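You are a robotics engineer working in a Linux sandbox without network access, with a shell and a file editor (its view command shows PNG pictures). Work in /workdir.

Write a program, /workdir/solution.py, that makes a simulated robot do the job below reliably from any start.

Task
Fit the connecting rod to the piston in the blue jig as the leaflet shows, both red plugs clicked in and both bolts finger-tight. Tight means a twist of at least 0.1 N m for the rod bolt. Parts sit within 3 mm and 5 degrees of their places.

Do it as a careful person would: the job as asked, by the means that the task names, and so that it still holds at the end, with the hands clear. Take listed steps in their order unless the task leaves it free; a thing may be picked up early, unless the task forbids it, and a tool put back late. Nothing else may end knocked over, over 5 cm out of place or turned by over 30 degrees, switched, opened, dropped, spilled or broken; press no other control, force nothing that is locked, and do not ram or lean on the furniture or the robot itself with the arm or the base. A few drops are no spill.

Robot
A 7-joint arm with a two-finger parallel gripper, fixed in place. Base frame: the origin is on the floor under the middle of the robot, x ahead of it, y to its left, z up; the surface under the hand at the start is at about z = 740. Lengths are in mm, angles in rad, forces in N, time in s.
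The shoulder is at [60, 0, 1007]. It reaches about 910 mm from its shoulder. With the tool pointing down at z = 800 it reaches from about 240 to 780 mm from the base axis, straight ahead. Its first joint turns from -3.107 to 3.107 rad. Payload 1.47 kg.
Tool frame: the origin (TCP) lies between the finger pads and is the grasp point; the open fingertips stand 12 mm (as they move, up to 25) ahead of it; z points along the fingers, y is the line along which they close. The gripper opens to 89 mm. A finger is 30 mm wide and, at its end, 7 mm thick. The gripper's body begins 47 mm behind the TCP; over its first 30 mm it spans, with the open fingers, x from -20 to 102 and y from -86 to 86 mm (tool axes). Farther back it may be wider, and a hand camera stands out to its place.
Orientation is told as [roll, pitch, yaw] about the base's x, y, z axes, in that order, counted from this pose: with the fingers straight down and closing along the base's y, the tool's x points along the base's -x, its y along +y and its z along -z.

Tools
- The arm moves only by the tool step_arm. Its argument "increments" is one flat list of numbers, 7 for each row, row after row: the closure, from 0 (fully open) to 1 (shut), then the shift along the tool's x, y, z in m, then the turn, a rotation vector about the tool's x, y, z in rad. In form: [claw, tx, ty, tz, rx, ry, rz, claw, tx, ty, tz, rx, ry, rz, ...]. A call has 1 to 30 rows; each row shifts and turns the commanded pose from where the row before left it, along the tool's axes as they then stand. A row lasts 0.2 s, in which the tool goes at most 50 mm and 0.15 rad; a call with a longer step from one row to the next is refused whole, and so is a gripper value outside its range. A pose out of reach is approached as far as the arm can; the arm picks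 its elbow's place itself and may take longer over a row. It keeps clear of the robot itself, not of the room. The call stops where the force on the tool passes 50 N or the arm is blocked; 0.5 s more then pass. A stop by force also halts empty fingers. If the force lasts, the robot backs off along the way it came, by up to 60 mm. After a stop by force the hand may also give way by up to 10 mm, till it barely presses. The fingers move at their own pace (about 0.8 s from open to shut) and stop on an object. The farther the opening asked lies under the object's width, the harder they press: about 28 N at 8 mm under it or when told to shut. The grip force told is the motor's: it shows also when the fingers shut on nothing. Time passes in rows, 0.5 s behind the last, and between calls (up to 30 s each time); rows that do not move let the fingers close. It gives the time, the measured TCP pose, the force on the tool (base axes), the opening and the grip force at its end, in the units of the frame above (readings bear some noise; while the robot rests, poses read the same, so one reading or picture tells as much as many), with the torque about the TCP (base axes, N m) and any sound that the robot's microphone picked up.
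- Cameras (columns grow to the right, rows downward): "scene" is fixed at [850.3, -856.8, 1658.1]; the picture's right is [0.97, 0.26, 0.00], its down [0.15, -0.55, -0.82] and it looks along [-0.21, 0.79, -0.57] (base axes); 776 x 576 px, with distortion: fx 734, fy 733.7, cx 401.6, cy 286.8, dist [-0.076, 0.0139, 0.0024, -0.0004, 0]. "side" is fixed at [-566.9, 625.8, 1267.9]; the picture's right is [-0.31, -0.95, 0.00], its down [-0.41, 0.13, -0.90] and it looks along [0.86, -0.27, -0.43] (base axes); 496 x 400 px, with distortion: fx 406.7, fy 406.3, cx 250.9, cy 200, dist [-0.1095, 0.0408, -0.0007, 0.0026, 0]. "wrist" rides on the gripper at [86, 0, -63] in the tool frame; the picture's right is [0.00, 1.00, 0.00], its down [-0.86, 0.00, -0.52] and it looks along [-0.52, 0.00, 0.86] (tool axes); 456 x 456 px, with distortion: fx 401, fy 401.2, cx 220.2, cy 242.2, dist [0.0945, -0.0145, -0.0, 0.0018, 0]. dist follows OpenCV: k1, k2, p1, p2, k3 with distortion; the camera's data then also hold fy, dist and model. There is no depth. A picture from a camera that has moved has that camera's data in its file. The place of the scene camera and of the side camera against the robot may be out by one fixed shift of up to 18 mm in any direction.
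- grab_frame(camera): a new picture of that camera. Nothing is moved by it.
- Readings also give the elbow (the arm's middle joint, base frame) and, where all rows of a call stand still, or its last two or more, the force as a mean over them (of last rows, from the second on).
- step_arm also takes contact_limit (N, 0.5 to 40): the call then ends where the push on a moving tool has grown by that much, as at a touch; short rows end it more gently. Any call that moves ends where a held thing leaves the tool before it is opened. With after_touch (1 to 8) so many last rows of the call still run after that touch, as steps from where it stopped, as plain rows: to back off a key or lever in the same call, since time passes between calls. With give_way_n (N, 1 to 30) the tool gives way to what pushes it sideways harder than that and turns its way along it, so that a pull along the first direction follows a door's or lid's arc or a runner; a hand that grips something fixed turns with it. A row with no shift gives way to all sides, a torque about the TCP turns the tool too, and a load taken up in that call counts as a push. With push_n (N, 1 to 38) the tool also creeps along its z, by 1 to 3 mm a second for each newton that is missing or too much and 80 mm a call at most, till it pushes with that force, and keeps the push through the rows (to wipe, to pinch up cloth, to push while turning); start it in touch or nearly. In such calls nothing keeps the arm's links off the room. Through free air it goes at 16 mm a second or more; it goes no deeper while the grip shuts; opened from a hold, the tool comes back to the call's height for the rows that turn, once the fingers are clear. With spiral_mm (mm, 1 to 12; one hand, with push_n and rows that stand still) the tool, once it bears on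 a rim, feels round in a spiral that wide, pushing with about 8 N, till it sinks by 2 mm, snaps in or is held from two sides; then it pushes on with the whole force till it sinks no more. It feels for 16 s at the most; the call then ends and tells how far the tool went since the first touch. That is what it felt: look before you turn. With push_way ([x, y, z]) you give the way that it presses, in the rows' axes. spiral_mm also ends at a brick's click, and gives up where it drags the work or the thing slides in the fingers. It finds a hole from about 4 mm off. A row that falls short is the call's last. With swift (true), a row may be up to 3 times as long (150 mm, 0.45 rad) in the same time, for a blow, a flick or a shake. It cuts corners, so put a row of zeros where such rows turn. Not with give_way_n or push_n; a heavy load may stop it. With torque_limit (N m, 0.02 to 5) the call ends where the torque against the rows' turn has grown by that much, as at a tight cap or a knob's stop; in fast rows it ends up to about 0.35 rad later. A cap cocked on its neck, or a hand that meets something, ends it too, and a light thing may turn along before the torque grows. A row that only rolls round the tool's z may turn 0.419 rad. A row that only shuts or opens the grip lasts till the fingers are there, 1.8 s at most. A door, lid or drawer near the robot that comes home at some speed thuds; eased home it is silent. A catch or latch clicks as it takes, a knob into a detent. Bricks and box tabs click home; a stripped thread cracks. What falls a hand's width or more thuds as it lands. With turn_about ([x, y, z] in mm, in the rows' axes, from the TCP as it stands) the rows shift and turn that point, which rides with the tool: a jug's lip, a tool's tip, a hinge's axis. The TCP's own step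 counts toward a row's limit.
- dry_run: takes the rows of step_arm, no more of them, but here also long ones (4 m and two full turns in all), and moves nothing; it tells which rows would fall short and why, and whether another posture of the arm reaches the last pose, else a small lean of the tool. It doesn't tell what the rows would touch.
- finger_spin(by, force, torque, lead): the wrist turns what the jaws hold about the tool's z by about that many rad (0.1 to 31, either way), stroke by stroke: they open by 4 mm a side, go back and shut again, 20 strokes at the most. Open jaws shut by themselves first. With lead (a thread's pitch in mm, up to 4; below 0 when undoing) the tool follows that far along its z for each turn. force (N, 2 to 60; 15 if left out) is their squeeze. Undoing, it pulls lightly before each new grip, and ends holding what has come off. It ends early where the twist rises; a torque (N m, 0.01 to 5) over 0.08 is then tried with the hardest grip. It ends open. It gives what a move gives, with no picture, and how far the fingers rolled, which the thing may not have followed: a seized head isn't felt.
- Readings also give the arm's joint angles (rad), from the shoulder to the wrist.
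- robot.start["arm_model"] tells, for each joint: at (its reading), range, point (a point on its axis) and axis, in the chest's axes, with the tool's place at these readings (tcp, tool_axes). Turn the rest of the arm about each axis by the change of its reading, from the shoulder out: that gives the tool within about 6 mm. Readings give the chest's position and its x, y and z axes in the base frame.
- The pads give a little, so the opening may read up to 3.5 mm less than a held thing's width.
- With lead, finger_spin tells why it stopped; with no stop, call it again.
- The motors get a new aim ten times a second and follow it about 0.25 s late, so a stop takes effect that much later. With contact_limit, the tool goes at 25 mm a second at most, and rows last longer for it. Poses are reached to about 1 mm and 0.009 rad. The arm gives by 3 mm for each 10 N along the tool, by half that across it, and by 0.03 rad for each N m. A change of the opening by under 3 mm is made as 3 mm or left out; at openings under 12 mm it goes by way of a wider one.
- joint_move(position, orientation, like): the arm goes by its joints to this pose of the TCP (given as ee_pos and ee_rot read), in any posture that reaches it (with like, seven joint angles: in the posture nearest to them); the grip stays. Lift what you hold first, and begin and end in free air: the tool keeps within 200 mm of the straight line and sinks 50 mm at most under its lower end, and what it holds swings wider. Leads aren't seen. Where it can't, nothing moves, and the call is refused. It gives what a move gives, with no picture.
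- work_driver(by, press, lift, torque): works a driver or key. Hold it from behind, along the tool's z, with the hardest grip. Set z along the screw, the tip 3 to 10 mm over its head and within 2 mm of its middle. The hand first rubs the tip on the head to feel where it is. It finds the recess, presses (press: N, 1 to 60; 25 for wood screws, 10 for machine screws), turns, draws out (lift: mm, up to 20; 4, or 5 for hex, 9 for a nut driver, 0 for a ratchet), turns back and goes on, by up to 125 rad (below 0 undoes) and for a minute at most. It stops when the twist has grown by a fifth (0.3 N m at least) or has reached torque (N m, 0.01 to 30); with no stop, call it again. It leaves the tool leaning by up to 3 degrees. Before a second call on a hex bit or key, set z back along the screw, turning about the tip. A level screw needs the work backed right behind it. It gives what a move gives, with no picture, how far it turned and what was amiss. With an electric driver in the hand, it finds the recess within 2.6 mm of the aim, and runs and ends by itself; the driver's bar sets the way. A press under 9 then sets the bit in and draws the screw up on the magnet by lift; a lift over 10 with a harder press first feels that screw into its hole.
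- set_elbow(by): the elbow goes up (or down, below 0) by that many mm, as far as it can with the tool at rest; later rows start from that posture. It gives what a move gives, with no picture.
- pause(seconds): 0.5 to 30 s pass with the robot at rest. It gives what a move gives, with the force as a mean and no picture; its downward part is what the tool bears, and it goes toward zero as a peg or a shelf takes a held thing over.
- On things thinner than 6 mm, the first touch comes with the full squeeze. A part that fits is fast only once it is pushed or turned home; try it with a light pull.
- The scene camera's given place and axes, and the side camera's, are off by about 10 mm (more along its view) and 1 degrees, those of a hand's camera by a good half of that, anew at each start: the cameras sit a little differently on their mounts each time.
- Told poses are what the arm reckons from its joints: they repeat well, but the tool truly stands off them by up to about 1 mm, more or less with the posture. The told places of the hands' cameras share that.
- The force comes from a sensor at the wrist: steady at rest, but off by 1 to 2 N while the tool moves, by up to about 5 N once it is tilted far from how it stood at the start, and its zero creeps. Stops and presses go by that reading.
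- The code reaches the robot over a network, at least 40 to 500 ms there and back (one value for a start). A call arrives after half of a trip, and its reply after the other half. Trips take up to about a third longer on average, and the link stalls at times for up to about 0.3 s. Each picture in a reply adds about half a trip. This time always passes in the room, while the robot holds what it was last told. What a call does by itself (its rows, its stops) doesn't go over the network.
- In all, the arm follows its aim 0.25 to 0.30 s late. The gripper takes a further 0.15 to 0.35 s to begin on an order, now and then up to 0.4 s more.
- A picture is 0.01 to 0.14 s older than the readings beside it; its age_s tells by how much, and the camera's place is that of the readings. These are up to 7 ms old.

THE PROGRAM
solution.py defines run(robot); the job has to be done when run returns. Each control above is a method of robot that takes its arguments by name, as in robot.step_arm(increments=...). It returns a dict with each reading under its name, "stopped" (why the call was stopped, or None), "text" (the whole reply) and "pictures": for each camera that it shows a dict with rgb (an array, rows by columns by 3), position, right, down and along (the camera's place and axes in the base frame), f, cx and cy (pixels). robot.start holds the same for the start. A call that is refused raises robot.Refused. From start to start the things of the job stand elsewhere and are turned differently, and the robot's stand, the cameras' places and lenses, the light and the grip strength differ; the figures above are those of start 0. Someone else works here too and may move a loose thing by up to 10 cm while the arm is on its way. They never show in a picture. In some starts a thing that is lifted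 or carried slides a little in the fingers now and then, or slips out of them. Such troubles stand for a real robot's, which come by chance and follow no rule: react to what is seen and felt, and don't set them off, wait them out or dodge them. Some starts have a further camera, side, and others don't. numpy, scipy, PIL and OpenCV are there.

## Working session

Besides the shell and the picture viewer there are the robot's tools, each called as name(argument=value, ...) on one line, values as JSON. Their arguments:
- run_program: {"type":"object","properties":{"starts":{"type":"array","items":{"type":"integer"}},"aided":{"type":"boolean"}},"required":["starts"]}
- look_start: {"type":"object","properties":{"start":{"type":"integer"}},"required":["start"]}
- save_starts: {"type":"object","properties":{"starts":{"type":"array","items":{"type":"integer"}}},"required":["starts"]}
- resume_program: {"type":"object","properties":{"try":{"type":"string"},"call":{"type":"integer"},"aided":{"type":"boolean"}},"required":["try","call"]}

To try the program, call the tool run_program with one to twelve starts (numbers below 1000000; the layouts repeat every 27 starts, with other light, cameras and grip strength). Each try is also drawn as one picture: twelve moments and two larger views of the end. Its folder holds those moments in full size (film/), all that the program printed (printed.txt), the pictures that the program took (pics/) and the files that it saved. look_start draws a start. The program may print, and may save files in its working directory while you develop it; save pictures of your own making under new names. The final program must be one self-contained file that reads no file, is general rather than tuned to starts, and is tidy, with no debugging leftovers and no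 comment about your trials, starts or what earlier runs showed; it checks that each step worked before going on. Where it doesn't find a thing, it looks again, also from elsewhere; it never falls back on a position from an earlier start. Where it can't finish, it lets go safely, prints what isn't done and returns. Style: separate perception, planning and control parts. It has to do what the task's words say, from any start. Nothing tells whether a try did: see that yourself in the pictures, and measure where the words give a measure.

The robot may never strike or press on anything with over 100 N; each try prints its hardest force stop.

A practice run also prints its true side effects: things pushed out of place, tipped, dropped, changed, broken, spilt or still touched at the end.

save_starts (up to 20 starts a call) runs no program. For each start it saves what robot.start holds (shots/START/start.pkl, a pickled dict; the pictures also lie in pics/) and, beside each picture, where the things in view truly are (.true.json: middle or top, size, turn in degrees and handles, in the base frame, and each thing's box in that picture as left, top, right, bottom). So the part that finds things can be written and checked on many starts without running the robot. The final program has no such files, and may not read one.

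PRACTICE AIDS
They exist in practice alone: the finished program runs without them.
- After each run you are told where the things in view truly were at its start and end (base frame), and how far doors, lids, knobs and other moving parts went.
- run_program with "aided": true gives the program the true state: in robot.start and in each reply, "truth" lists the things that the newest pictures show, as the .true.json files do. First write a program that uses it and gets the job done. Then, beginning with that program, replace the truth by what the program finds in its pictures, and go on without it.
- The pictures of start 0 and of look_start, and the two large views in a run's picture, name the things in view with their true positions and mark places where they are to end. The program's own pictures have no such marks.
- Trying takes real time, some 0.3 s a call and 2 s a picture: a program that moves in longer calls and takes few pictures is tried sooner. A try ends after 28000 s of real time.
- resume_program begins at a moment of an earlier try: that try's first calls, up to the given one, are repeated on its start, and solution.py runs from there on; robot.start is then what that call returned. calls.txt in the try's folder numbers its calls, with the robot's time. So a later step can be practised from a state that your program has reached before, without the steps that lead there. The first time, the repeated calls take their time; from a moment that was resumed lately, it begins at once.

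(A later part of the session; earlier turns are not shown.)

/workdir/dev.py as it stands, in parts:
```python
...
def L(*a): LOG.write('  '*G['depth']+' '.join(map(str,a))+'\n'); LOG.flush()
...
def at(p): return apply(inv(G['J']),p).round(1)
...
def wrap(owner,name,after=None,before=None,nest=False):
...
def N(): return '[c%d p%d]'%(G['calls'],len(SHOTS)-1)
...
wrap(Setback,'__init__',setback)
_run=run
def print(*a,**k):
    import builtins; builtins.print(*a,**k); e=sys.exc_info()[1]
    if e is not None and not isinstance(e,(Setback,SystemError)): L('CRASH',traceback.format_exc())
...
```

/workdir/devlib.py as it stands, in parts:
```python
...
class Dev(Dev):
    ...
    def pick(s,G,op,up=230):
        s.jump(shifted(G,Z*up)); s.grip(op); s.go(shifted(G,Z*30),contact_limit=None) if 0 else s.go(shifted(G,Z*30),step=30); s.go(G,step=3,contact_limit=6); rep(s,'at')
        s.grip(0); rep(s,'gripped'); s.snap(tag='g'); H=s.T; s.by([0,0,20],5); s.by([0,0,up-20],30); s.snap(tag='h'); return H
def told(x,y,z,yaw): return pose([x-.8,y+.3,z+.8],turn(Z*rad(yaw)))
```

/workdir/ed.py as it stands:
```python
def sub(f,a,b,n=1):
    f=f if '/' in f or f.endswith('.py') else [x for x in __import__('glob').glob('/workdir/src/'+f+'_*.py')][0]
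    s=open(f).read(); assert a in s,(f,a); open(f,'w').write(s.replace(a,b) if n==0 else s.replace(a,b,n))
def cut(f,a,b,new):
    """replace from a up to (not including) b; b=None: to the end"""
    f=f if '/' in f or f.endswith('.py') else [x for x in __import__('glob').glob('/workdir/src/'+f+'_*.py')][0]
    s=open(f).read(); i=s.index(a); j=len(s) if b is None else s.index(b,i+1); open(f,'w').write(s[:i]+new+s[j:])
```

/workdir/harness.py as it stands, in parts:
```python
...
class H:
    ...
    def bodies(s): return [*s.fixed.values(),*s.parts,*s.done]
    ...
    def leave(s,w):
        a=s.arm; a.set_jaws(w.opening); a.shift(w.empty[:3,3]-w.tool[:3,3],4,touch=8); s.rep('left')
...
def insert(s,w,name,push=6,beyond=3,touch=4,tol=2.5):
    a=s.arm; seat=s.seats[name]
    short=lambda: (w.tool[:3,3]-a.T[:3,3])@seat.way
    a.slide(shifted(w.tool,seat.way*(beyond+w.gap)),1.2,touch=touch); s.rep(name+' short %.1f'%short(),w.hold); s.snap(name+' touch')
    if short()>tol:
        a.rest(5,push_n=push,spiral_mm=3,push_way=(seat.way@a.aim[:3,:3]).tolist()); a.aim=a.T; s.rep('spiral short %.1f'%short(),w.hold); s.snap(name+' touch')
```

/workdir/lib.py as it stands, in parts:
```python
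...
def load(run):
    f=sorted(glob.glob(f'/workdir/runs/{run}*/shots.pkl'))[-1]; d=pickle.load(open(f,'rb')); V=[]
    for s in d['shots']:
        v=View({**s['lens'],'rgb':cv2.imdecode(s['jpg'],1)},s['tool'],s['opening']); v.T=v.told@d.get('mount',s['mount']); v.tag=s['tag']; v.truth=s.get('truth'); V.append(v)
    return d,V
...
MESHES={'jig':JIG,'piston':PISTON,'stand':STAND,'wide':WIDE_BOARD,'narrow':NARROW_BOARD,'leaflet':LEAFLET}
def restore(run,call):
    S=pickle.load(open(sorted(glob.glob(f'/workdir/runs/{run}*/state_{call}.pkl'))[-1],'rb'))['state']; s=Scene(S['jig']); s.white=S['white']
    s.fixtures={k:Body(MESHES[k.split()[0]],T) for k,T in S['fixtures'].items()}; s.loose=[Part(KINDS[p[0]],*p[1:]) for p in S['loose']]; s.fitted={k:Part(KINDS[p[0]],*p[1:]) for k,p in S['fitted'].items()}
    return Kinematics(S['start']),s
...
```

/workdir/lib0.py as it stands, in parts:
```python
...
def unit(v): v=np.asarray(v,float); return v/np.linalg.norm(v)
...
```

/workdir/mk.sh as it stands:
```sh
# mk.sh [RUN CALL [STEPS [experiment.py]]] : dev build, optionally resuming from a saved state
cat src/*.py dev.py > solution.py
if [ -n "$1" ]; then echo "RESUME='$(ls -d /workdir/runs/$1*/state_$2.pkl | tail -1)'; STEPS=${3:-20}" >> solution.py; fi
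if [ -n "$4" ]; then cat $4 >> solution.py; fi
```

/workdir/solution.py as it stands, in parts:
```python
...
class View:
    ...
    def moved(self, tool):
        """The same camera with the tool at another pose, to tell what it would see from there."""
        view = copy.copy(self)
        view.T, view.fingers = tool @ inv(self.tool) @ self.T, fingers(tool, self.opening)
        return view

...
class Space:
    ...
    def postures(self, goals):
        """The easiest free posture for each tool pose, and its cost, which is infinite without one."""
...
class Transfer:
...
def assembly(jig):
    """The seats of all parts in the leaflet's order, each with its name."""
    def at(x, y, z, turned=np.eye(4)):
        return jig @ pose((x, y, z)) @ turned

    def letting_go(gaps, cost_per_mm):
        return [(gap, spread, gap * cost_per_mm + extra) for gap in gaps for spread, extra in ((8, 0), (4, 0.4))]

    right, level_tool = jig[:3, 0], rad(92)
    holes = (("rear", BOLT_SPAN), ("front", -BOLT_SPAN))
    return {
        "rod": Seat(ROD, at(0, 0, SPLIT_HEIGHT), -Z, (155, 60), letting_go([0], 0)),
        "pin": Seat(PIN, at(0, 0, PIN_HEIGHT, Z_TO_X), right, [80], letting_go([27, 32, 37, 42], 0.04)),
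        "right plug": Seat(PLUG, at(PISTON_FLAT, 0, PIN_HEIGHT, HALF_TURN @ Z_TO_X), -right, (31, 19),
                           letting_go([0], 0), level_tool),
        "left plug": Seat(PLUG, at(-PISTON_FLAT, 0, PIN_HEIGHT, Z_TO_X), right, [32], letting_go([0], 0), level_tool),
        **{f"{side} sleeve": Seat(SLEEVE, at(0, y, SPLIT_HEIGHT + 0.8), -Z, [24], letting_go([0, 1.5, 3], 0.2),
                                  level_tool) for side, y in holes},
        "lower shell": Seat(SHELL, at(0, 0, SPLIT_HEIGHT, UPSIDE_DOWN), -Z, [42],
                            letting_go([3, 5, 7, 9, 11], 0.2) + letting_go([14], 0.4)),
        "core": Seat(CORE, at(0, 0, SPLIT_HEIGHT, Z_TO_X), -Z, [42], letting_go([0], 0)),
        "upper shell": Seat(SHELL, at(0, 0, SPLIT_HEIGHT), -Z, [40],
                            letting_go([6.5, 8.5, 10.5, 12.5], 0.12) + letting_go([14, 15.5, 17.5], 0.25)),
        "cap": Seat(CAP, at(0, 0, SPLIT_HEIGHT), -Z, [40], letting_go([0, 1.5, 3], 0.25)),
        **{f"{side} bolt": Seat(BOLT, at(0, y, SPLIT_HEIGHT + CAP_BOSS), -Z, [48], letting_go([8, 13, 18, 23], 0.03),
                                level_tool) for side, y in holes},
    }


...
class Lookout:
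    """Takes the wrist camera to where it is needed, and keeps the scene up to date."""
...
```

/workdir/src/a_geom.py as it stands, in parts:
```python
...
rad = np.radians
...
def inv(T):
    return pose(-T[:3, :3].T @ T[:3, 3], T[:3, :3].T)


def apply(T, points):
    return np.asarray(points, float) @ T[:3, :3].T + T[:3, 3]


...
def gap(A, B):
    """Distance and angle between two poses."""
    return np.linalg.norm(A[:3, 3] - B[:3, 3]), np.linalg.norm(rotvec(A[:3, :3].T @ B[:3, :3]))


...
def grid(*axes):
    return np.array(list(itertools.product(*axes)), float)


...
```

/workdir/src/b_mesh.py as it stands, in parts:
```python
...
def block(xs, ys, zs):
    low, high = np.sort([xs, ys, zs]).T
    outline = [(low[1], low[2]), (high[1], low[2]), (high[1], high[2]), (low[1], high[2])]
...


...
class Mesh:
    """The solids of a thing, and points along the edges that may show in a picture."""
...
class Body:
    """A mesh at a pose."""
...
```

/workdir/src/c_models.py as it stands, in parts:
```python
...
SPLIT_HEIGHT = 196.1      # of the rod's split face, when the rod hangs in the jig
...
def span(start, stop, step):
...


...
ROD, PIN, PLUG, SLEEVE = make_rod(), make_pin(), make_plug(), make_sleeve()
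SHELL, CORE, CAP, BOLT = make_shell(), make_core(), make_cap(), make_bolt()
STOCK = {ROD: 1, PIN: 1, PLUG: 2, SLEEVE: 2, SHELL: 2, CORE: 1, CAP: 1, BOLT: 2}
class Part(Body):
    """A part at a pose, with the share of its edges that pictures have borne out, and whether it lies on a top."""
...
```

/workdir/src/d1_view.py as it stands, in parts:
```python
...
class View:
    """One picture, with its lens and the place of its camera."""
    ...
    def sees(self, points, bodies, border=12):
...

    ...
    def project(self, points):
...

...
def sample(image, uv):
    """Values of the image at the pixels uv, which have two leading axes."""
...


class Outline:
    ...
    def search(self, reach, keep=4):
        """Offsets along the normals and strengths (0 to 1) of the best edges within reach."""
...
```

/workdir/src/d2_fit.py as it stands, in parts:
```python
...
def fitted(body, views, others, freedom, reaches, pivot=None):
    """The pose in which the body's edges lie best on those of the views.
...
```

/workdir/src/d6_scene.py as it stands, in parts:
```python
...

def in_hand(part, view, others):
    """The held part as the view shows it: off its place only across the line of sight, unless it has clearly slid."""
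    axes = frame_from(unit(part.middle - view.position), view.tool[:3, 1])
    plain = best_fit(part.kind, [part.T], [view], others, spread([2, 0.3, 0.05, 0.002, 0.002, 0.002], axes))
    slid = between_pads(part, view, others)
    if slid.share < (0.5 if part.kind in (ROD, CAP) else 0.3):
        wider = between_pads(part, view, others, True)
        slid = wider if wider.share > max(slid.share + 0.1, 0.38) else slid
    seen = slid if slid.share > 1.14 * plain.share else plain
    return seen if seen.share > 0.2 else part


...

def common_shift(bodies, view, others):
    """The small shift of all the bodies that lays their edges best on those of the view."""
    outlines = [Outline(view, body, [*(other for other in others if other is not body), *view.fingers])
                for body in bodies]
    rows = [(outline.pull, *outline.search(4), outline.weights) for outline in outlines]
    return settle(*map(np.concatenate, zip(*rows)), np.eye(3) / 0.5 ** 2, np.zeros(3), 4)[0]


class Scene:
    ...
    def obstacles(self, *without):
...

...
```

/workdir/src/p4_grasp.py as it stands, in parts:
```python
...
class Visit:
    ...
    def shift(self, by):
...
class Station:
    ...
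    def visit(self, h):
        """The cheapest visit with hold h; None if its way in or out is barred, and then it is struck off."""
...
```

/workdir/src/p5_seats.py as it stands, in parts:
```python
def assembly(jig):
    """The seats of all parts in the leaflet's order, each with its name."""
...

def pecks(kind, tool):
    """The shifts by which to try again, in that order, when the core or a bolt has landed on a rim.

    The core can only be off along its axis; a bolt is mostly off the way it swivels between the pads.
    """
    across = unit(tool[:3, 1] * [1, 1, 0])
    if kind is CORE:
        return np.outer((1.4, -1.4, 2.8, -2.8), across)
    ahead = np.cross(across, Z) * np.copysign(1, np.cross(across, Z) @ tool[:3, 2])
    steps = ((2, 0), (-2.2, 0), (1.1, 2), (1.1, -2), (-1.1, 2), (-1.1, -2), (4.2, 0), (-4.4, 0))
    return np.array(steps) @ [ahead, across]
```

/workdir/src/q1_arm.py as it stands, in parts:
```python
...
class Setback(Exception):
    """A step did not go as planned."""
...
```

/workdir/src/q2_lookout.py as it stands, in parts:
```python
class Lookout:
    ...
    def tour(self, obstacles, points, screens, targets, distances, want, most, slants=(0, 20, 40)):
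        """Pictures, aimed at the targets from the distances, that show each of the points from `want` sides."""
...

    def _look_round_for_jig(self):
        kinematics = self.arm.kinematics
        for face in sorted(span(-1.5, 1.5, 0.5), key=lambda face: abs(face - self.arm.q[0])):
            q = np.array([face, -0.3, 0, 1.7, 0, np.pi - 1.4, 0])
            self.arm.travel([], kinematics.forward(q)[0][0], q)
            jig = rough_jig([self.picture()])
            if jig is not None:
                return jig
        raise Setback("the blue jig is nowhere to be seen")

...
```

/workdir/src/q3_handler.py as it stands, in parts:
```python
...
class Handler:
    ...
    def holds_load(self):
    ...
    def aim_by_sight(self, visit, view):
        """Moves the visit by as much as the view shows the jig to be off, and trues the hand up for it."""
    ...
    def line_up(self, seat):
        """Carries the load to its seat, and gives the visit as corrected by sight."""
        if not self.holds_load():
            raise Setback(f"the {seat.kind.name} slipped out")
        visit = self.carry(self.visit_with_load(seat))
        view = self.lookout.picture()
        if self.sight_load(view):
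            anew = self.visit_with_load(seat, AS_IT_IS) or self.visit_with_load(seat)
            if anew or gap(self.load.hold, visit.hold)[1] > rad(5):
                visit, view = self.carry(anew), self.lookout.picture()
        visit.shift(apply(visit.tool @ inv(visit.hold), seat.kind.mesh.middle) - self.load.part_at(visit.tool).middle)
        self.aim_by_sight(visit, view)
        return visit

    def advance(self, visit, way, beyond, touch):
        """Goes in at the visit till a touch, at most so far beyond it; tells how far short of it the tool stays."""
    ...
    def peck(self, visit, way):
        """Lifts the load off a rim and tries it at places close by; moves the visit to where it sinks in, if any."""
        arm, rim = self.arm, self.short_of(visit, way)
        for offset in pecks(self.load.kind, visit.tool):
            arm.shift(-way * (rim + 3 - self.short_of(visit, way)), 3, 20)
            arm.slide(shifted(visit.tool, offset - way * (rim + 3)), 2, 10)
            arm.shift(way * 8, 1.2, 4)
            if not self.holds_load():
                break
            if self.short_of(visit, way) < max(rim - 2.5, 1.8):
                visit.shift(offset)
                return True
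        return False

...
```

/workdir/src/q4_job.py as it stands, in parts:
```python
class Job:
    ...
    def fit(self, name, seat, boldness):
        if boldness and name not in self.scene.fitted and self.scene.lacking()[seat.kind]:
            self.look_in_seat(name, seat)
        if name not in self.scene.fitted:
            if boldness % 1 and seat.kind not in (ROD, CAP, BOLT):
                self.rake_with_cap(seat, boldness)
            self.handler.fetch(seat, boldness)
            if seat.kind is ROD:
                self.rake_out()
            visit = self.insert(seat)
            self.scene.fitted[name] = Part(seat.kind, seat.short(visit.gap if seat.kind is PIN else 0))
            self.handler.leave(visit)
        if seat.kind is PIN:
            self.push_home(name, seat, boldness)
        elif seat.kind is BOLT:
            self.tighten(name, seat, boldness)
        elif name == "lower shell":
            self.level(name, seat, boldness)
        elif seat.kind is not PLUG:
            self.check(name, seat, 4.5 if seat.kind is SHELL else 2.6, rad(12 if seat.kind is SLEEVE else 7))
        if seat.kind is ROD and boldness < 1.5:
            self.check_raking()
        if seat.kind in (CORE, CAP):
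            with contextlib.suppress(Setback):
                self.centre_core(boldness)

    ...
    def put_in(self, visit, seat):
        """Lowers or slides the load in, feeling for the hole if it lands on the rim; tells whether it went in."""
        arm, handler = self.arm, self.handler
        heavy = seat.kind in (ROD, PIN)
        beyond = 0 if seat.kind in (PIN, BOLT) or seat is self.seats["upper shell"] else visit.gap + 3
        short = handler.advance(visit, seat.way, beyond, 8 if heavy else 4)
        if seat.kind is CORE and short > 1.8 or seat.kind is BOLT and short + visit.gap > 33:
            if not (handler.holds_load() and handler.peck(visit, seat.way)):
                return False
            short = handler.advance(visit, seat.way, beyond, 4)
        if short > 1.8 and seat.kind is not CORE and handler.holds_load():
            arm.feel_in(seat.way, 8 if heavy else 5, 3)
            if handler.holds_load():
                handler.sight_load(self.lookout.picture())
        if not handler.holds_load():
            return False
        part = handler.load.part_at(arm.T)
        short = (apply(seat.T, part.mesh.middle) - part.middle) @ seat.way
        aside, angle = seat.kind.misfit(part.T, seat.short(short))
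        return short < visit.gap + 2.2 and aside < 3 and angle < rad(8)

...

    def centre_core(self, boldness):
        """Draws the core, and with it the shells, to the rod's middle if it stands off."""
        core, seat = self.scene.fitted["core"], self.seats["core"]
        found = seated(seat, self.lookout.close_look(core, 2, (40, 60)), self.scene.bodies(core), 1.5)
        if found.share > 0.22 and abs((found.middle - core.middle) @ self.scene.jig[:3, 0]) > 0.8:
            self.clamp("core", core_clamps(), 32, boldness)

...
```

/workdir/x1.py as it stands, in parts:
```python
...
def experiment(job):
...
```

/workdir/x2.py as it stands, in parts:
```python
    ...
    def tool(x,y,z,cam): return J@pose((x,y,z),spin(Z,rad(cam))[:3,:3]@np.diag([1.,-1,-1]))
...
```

View /workdir/v/b.png

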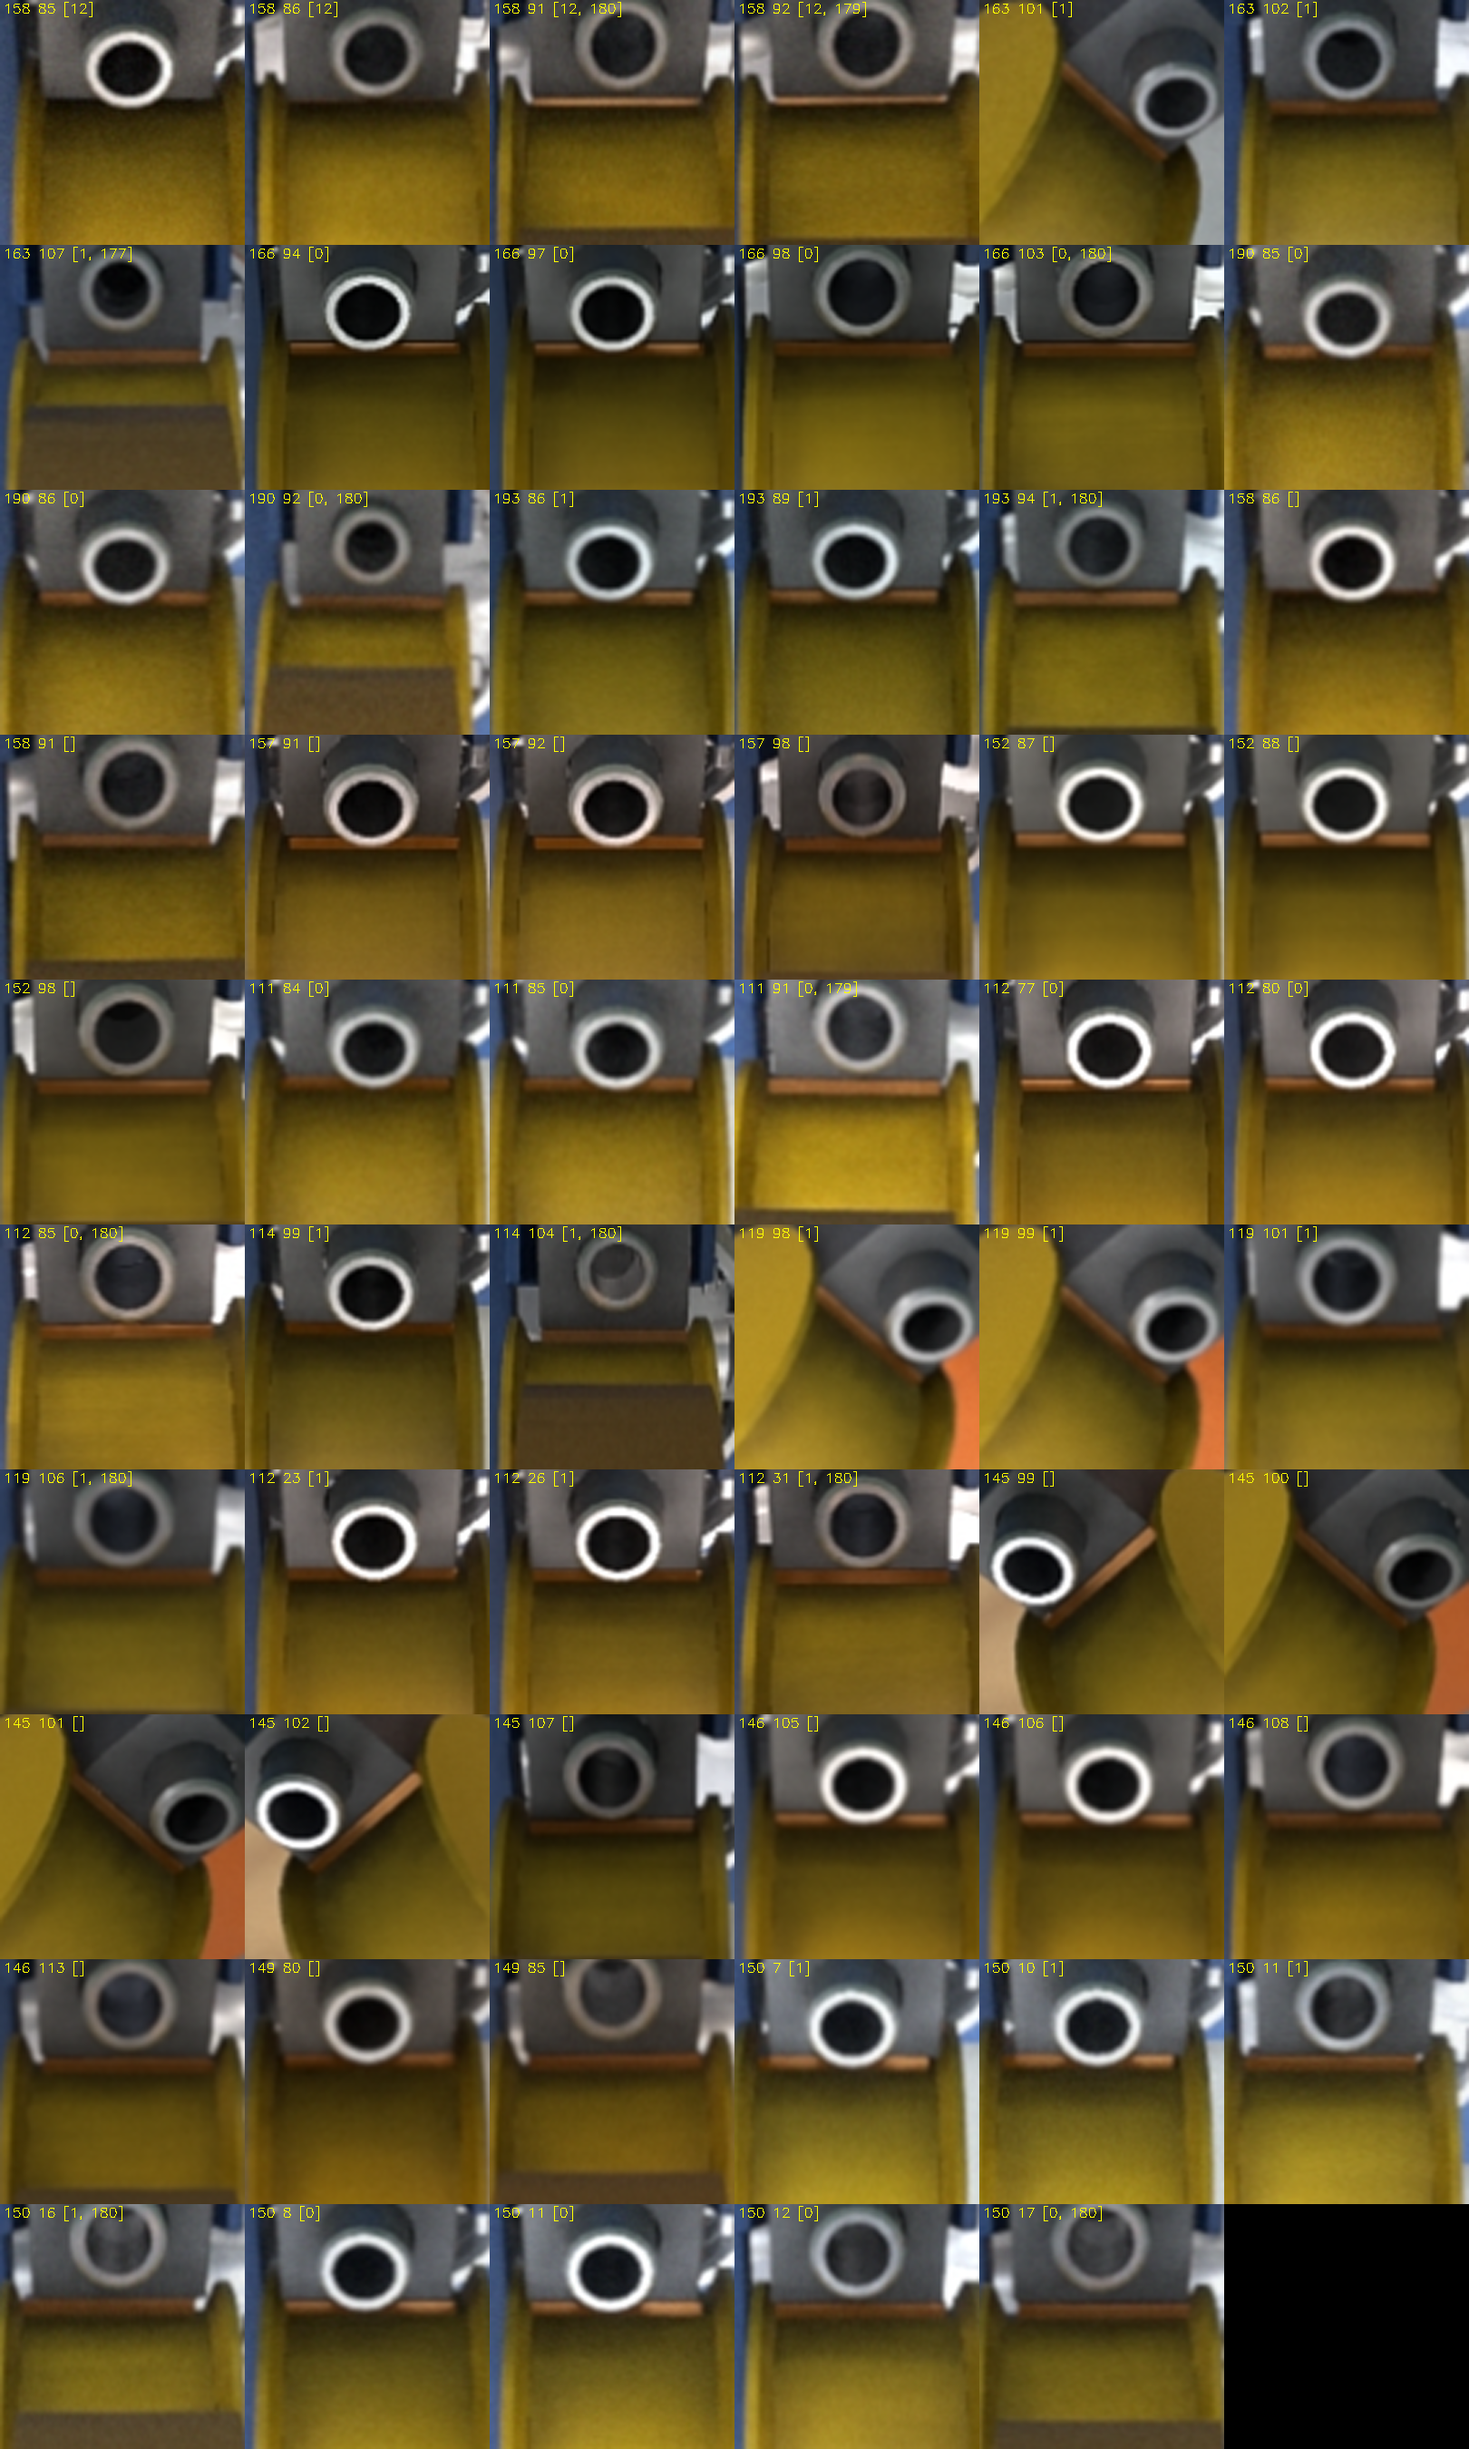

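```bash
cd /workdir && export OMP_NUM_THREADS=1 OPENBLAS_NUM_THREADS=1 && cp -r src old/src_077 && python - <<'E'
from ed import *
sub('d6','''def common_shift(''','''def roll_under_core(jig, views, sleeves):
    """How far the lower shell is turned about the bore's axis, by the width of the copper strip beside the core."""
    rolls, step = [], 0.1
    for view in views:
        aside, out, up = apply(inv(jig), view.position) - SPLIT_HEIGHT * Z
        if abs(out) < max(0.7 * abs(aside), 60):
            continue
        lines = apply(jig, grid(span(-10, 10, 1), np.sign(out) * span(12, 29, step), [SPLIT_HEIGHT])).reshape(21, -1, 3)
        lines = lines[view.sees(lines[:, -20], sleeves) & view.sees(lines[:, -40], sleeves)]
        if len(lines) > 3:
            redness = np.median(sample(view.tints, view.project(lines))[..., 0], axis=0)
            redness -= np.median(redness[:30])
            width = step * np.sum(redness > max(0.4 * redness.max(), 0.06))
            rolls.append(np.sign(out) * (width - STRIP_WIDTH) * up / (abs(out) - 25.4) / 25.4)
    return np.mean(rolls) if rolls else 0.0


def common_shift(''')
sub('d6','''def in_hand(''','''STRIP_WIDTH = 2.3


def in_hand(''')
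E
sed -n 1,22p src/d6_scene.py; grep -n "^def grid" -A4 src/a_geom.py; grep -n "^def span" -A4 src/a_geom.py; grep -n "^def apply" -A4 src/a_geom.py
cat > t92.py <<'E'
exec(open('/workdir/lib.py').read())
import re
M={**MESHES,**{k.name:k.mesh for k in STOCK}}
for run in sys.argv[1:]:
    log=open(f'runs/{run}/log.txt').read()
    m=re.search(r'== upper shell 0.0 \[c\d+ p(\d+)\]',log)
    last=int(m.group(1)); d=pickle.load(open(f'runs/{run}/shots.pkl','rb')); J=d['jig']; seat=assembly(J)['lower shell']; out=[]
    for n in range(last-5,last+1):
        s=d['shots'][n]
        if not any(k=='core' and gap(T,seat.T)[0]<6 for k,T in s['bodies']): continue
        v=View({**s['lens'],'rgb':cv2.imdecode(s['jpg'],1)},s['tool'],s['opening']); v.T=v.told@s['mount']
        B=[Body(M[k],T) for k,T in s['bodies'] if k=='sleeve']; r=roll_under_core(J,[v],B)
        e=apply(inv(J),v.position)-[0,0,SPLIT_HEIGHT]
        if r: out.append('%5.1f@%d,%d'%(math.degrees(r),e[0],e[1]))
    print(run,[t['tilt'] for t in s['truth'] or [] if t['name']=='bearing shell' and t['centre'][2]>900],*out)
E
python t92.py 077_start158 077_start163 077_start166 077_start190 077_start193 074_start158 074_start157 073_start152 060_start111 060_start112 060_start114 060_start119 066_start112 069_start145 069_start146 070_start149 071_start150 072_start150
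```

```text
def clamped(kind, local, hold):
    """The hold once the jaws have shut on a part that stood at local: they centre it and leave it only its swivel."""
    middle = apply(local, kind.mesh.middle) * [1, 0, 1]
    R = turn(Y * rotvec((local @ hold)[:3, :3])[1]) @ hold[:3, :3].T
    return inv(pose(middle - R @ kind.mesh.middle, R))


def between_pads(part, view, others, searching=False):
    """The part as the view shows it, if it can only have slid or swivelled between the pads."""
    axes, local = view.tool[:3, :3], apply(inv(view.tool) @ part.T, part.mesh.points)
    beyond = np.hypot(np.maximum(np.abs(local[:, 0]) - 14, 0), np.maximum(local[:, 2] - fingertip(view.opening) + 1, 0))
    pivot = np.average(part.mesh.points, axis=0, weights=np.exp(-beyond))
    moves = grid([0], [0], [0], [0], (-0.1, 0, 0.1) if part.kind is BOLT else [0], [0])
    if searching:
        moves = grid((-5, 0, 5), [0], span(-4, 11, 5), [0], span(-0.45, 0.45, 0.15), [0])
    starts = [stepped(part.T, np.kron(np.eye(2), axes) @ move, pivot) for move in moves]
    return best_fit(part.kind, starts, [view], others, spread([0.6, 0.3, 0.6, 0.004, 0.04, 0.004], axes), pivot=pivot)


STRIP_WIDTH = 2.3


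113:def grid(*axes):
114-    return np.array(list(itertools.product(*axes)), float)
115-
116-
117-def thinned(points, cell):
66:def apply(T, points):
67-    return np.asarray(points, float) @ T[:3, :3].T + T[:3, 3]
68-
69-
70-def twist(v):
077_start158 [12]  -8.0@0,109 -11.5@-7,89
077_start163 [1]   0.0@-76,77   1.0@0,88
077_start166 [0]   0.7@0,108   1.4@0,109  -0.5@-5,83
077_start190 [0]   1.1@0,108   2.1@0,108
077_start193 [1]   2.4@0,109   2.1@0,109
074_start158 []  -4.2@1,109
074_start157 []   1.8@0,108   1.8@0,108
073_start152 []   2.5@0,109   2.8@0,109
060_start111 [0]   0.7@0,110   0.7@0,109
060_start112 [0]   1.7@0,109   1.1@0,108
060_start114 [1]   0.3@0,109
060_start119 [1]   0.0@-76,77   0.6@-76,77   0.0@3,84
066_start112 [1]   0.3@0,109   0.4@0,109
069_start145 []   4.0@77,76   0.6@-77,77   1.1@-77,77   4.0@77,76
069_start146 []   2.1@0,109   1.7@0,109   1.0@0,85
070_start149 []   1.8@0,108
071_start150 [1]   2.1@0,109   1.8@0,109   1.1@-3,83
072_start150 [0]   1.8@0,108   2.5@0,108   0.6@-3,82
```

```bash
cd /workdir && export OMP_NUM_THREADS=1 OPENBLAS_NUM_THREADS=1 && grep -n "^def block" -A6 src/b_mesh.py; grep -n "^UNSEEN\|^LEFT_END\|^ROOM" -A2 src/*.py; grep -n "class Visit" -A22 src/*.py | cut -d- -f3- ; python - <<'E'
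from ed import *
sub('d6','''STRIP_WIDTH = 2.3


def in_hand(''','''def in_hand(''')
sub('d6','''    rolls, step = [], 0.1
''','''    rolls, step, level_width = [], 0.1, 2.7
''')
sub('d6','(width - STRIP_WIDTH)','(width - level_width)')
sub('d6','''        if abs(out) < max(0.7 * abs(aside), 60):
            continue
''','')
sub('d6','''        aside, out, up = apply(inv(jig), view.position) - SPLIT_HEIGHT * Z
''','''        _, out, up = apply(inv(jig), view.position) - SPLIT_HEIGHT * Z
''')
sub('d6','''        if len(lines) > 3:
''','''        if len(lines) > 3 and abs(out) > 60:
''')
sub('q2','''    def _look_round_for_jig(self):''','''    def look_at_shell_ends(self):
        """Pictures of the lower shell's ends beside the core, from the front and the rear rather than the sides."""
        scene = self.scene
        ends = apply(scene.jig, grid((-9, 9), (-25.4, 25.4), [SPLIT_HEIGHT + 1]))
        sides = Body(Mesh([block((x - 1, x + 1), (-300, 300), (200, 500)) for x in (-60, 60)], spacing=50), scene.jig)
        return self.tour(scene.obstacles(), ends, [*scene.bodies(), sides], [ends.mean(0)], (170, 200), 1, 2, (35, 45))

    def _look_round_for_jig(self):''')
sub('p5','''def pecks(kind, tool):
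    """The shifts by which to try again, in that order, when the core or a bolt has landed on a rim.

    The core can only be off along its axis; a bolt is mostly off the way it swivels between the pads.
    """
    across = unit(tool[:3, 1] * [1, 1, 0])
''','''def pecks(kind, tool, reached):
    """The shifts by which to try again, in that order, when a part has landed on a rim with the tool at `reached`.

    The cap has no room for guesses, as it would roll the shells; the core can only be off along its axis; a bolt is
    mostly off the way it swivels between the pads.
    """
    if kind is CAP:
        return [(tool[:3, 3] - reached[:3, 3]) * [1, 1, 0]]
    across = unit(tool[:3, 1] * [1, 1, 0])
''')
sub('q3','pecks(self.load.kind, visit.tool)','pecks(self.load.kind, visit.tool, arm.T)')
sub('q3','''        self.aim_by_sight(visit, view)
        return visit

    def advance''','''        visit.shift(seat.allowance)
        self.aim_by_sight(visit, view)
        return visit

    def advance''')
sub('q4','''            visit = self.insert(seat)
            self.scene.fitted[name] = Part(seat.kind, seat.short(visit.gap if seat.kind is PIN else 0))
            self.handler.leave(visit)
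''','''            visit, origin = self.insert(seat), self.handler.load.origin
            self.scene.fitted[name] = Part(seat.kind, seat.short(visit.gap if seat.kind is PIN else 0))
            self.handler.leave(visit)
            if seat.kind is CORE:
                self.check_under_core(seat, visit, origin, rad(3 + boldness))
''')
sub('q4','''    def centre_core(''','''    def check_under_core(self, seat, visit, origin, allowed):
        """Takes the core out again if it has rolled the lower shell, to aim it away from the end that it caught."""
        scene = self.scene
        sleeves = [part for part in scene.fitted.values() if part.kind is SLEEVE]
        roll = roll_under_core(scene.jig, self.lookout.look_at_shell_ends(), sleeves)
        if abs(roll) > allowed:
            seat.allowance = seat.allowance + 0.7 * np.sign(roll) * scene.jig[:3, 1]
            scene.loose.append(scene.fitted.pop("core"))
            self.handler.pick(scene.loose[-1], [], visit)
            self.handler.load.origin = origin
            raise Setback(f"it has rolled the lower shell by {math.degrees(abs(roll)):.0f} degrees")

    def centre_core(''')
sub('q4','''            short = handler.advance(visit, seat.way, beyond, 4)
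''','''            short = handler.advance(visit, seat.way, beyond, 4)
        if seat.kind is CAP and short > 1.8 and handler.holds_load() and handler.peck(visit, seat.way):
            short = handler.advance(visit, seat.way, beyond, 4)
''')
E
grep -n "class Seat" -A20 src/p*.py | cut -d- -f3-
```

```text
62:def block(xs, ys, zs):
63-    low, high = np.sort([xs, ys, zs]).T
64-    outline = [(low[1], low[2]), (high[1], low[2]), (high[1], high[2]), (low[1], high[2])]
65-    return Solid(extruded(outline, low[0], high[0]),
66-                 lambda p: from_excess(np.abs(p - (low + high) / 2) - (high - low) / 2))
67-
68-
src/c_models.py:75:ROOM = Mesh([block((-1500, 1500), BENCH[:, 1], (-60, 0)), block((-1500, 1500), (WALL, 400), (-60, 1200)),
src/c_models.py-76-             block((-1500, 1500), (130, 400), (425, 1200))], spacing=500)
src/c_models.py-77-LOW_THINGS = Mesh([block(BENCH[:, 0], BENCH[:, 1], (0, 62))], spacing=500)
src/c_models.py:78:LEFT_END = Mesh([block((-950, -340), (-172, 400), (0, 280))], spacing=500)
src/c_models.py:79:UNSEEN = Mesh([block((-950, 680), (-220, 400), (-60, 215)), block((-950, -290), (-220, 400), (0, 290)),
src/c_models.py-80-               block((-1500, 1500), (WALL - 35, 400), (0, 1200)), block((-1500, 1500), (95, 400), (415, 1200))],
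src/c_models.py-81-              spacing=500)
src/p4_grasp.py:70:class Visit:
    """How the hand comes to a seat and leaves it.

    `tool` is its pose at the seat, `loaded` the pose clear of the seat with the part,
    `empty` that without it; each has its posture.
    """

    def __init__(self, hold, width, opening, gap, tool, loaded, empty):
        self.hold, self.width, self.opening, self.gap = hold, width, opening, gap
        (self.tool, self.q), (self.loaded, self.loaded_q), (self.empty, self.empty_q) = tool, loaded, empty

    def shift(self, by):
        self.tool, self.loaded, self.empty = (shifted(T, by) for T in (self.tool, self.loaded, self.empty))


class Station:
    """What each of the holds costs at a seat, in each of the part's like poses."""

    def __init__(self, space, seat, holds, alike=None):
        self.space, self.seat, self.holds = space, seat, holds
        self.alike = seat.kind.alike if alike is None else alike
        poses = (seat.T @ self.alike @ holds.T[:, None]).reshape(-1, 4, 4)
        widths = np.repeat(holds.width, len(self.alike))
src/p4_grasp.py:54:class Seat:
    """Where a part is to go, or lies: its pose, the way it goes in, and the lengths that this run may have.

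    Each option is a gap short of the pose at which the jaws may let go, how much wider
    than the part they then stand, and a cost. The bias is a further cost for each of the part's holds.
    """

    def __init__(self, kind, T, way=-Z, runs=(45, 14), options=((0, 13, 0), (0, 7, 0.6), (0, 4, 1.2)), steepest=rad(66),
                 bias=0.0):
        self.kind, self.T, self.way, self.runs = kind, T, way, runs
        self.options, self.steepest, self.bias = options, steepest, bias

    def short(self, gap):
        return shifted(self.T, -self.way * gap)


class Visit:
    """How the hand comes to a seat and leaves it.

    `tool` is its pose at the seat, `loaded` the pose clear of the seat with the part,
    `empty` that without it; each has its posture.
```

```bash
cd /workdir && export OMP_NUM_THREADS=1 OPENBLAS_NUM_THREADS=1 && python - <<'E'
from ed import *
s=open('src/p4_grasp.py').read()
s=s.replace('''    than the part they then stand, and a cost. The bias is a further cost for each of the part's holds.
''','''    than the part they then stand, and a cost. The bias is a further cost for each of the part's holds.
    The allowance shifts the aim against what the wrist camera shows.
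''').replace('''                 bias=0.0):
        self.kind, self.T, self.way, self.runs = kind, T, way, runs
        self.options, self.steepest, self.bias = options, steepest, bias
''','''                 bias=0.0, allowance=0 * Z):
        self.kind, self.T, self.way, self.runs = kind, T, way, runs
        self.options, self.steepest, self.bias, self.allowance = options, steepest, bias, allowance
''')
open('src/p4_grasp.py','w').write(s)
sub('p5','''letting_go([0, 1.5, 3], 0.25)),''','''letting_go([0, 1.5, 3], 0.25), allowance=-0.45 * rear),''')
sub('p5','''    right, level_tool = jig[:3, 0], rad(92)''','''    right, rear, level_tool = jig[:3, 0], jig[:3, 1], rad(92)''')
s=open('dev.py').read()
s+='''wrap(None,'roll_under_core',lambda r,_,jig,V,sl: L('UNDER %.1f'%math.degrees(r),[('%.1f'%math.degrees(_ruc(jig,[v],sl)),at(v.position).round()[:2].tolist()) for v in V],N()))
'''
s=s.replace("_run=run\n","_run=run; _ruc=roll_under_core\n")
open('dev.py','w').write(s)
open('exp1.py','w').write("def experiment(job): job.seats['core'].allowance=0.3*job.scene.jig[:3,1]\n")
E
cat src/*.py > /tmp/s.py; python chk.py /tmp/s.py; awk 'length>120{print FILENAME": "FNR}' src/*.py; cat > t93.py <<'E'
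exec(open('/workdir/lib.py').read())
for run,call in (('077_start158',426),('077_start163',473),('077_start166',463),('069_start145',None),('060_start119',485)):
    if call is None: call=[int(l.split('[c')[1].split()[0]) for l in open(f'runs/{run}/log.txt') if l.startswith('== upper shell')][0]
    K,s=restore(run,call); d,V=load(run); cam=V[60]
    class A: kinematics=K; opening=40.; q=K.postures(cam.tool[None])[0][0] if 0 else np.array([0,-.3,0,1.9,0,1.5,0]); 
    lo=Lookout.__new__(Lookout); lo.arm=A(); lo.scene=s; lo.camera=cam; got=[]
    lo.arm.travel=lambda o,T,q: got.append(T); lo.picture=lambda: cam.moved(got[-1])
    t=time.time(); W=lo.look_at_shell_ends(); print(run,[apply(inv(s.jig),v.position).round() for v in W],'%.1fs'%(time.time()-t))
E
python t93.py; sh mk.sh 077_start158 350 3 exp1.py; tail -3 solution.py
```

```text
used once: ['__getitem__', '__len__']
dups []
077_start158 [array([ -0.,  98., 336.]), array([   0., -120.,  318.])] 0.1s
077_start163 [array([  0.,  97., 336.]), array([   0., -115.,  361.])] 0.1s
077_start166 [array([ -0.,  97., 336.]), array([   0., -120.,  317.])] 0.1s
069_start145 [array([  0.,  98., 336.]), array([  -0., -141.,  339.])] 0.1s
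060_start119 [array([  1.,  98., 336.]), array([   0., -141.,  339.])] 0.1s
wrap(None,'roll_under_core',lambda r,_,jig,V,sl: L('UNDER %.1f'%math.degrees(r),[('%.1f'%math.degrees(_ruc(jig,[v],sl)),at(v.position).round()[:2].tolist()) for v in V],N()))
RESUME='/workdir/runs/077_start158/state_350.pkl'; STEPS=3
def experiment(job): job.seats['core'].allowance=0.3*job.scene.jig[:3,1]
```

resume_program(try="077_start158", call=350, aided=true)

```text
start 158: the program ran to its end; ended at 1235 s after 293 calls; force stops 0; side effects: none; picture: runs/078_start158/film.png
truly, at the start (base frame, mm): connecting rod middle [296.0, -497.0, 831.0], turned -122.0 degrees; rod bearing cap middle [149.0, -731.0, 757.0], turned 37.0 degrees; bare piston middle [421.0, -407.0, 790.0], turned -135.0 degrees; gudgeon pin middle [442.0, -240.0, 761.0], turned -77.0 degrees; bearing shell middle [113.0, -764.0, 753.0], turned -128.0 degrees; bearing shell middle [195.0, -704.0, 753.0], turned -135.0 degrees; yellow transit core middle [408.0, -584.0, 768.0], turned -132.0 degrees; dowel sleeve middle [558.0, -195.0, 756.0], turned -92.0 degrees; dowel sleeve middle [622.0, -314.0, 756.0], turned -115.0 degrees; red pin plug middle [543.0, -274.0, 767.0], turned 41.0 degrees; red pin plug middle [156.0, -556.0, 767.0], turned 39.0 degrees; rod bolt middle [528.0, -393.0, 747.0], turned -165.0 degrees; rod bolt middle [539.0, -347.0, 755.0], turned 109.0 degrees; orange rod stand middle [305.0, -502.0, 816.0], turned -122.0 degrees; narrow parts board middle [218.0, -620.0, 753.0], turned -134.0 degrees; wide parts board middle [560.0, -285.0, 759.0], turned -132.0 degrees
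truly, at the end (base frame, mm): connecting rod middle [421.0, -408.0, 859.0], turned -135.0 degrees; rod bearing cap middle [421.0, -407.0, 953.0], turned 45.0 degrees; bare piston middle [421.0, -408.0, 790.0], turned -135.0 degrees; gudgeon pin middle [420.0, -409.0, 801.0], turned -135.0 degrees; bearing shell middle [421.0, -408.0, 949.0], turned -136.0 degrees; yellow transit core middle [421.0, -407.0, 935.0], turned -135.0 degrees; dowel sleeve middle [395.0, -381.0, 937.0], turned 179.0 degrees; dowel sleeve middle [447.0, -433.0, 937.0], turned 111.0 degrees; red pin plug middle [447.0, -382.0, 801.0], turned 135.0 degrees; red pin plug middle [395.0, -434.0, 801.0], turned -45.0 degrees; rod bolt middle [528.0, -393.0, 747.0], turned -165.0 degrees; rod bolt middle [539.0, -347.0, 755.0], turned 109.0 degrees; orange rod stand middle [305.0, -502.0, 816.0], turned -122.0 degrees; wide parts board middle [560.0, -285.0, 759.0], turned -132.0 degrees
core: it has rolled the lower shell by 11 degrees
left []
```

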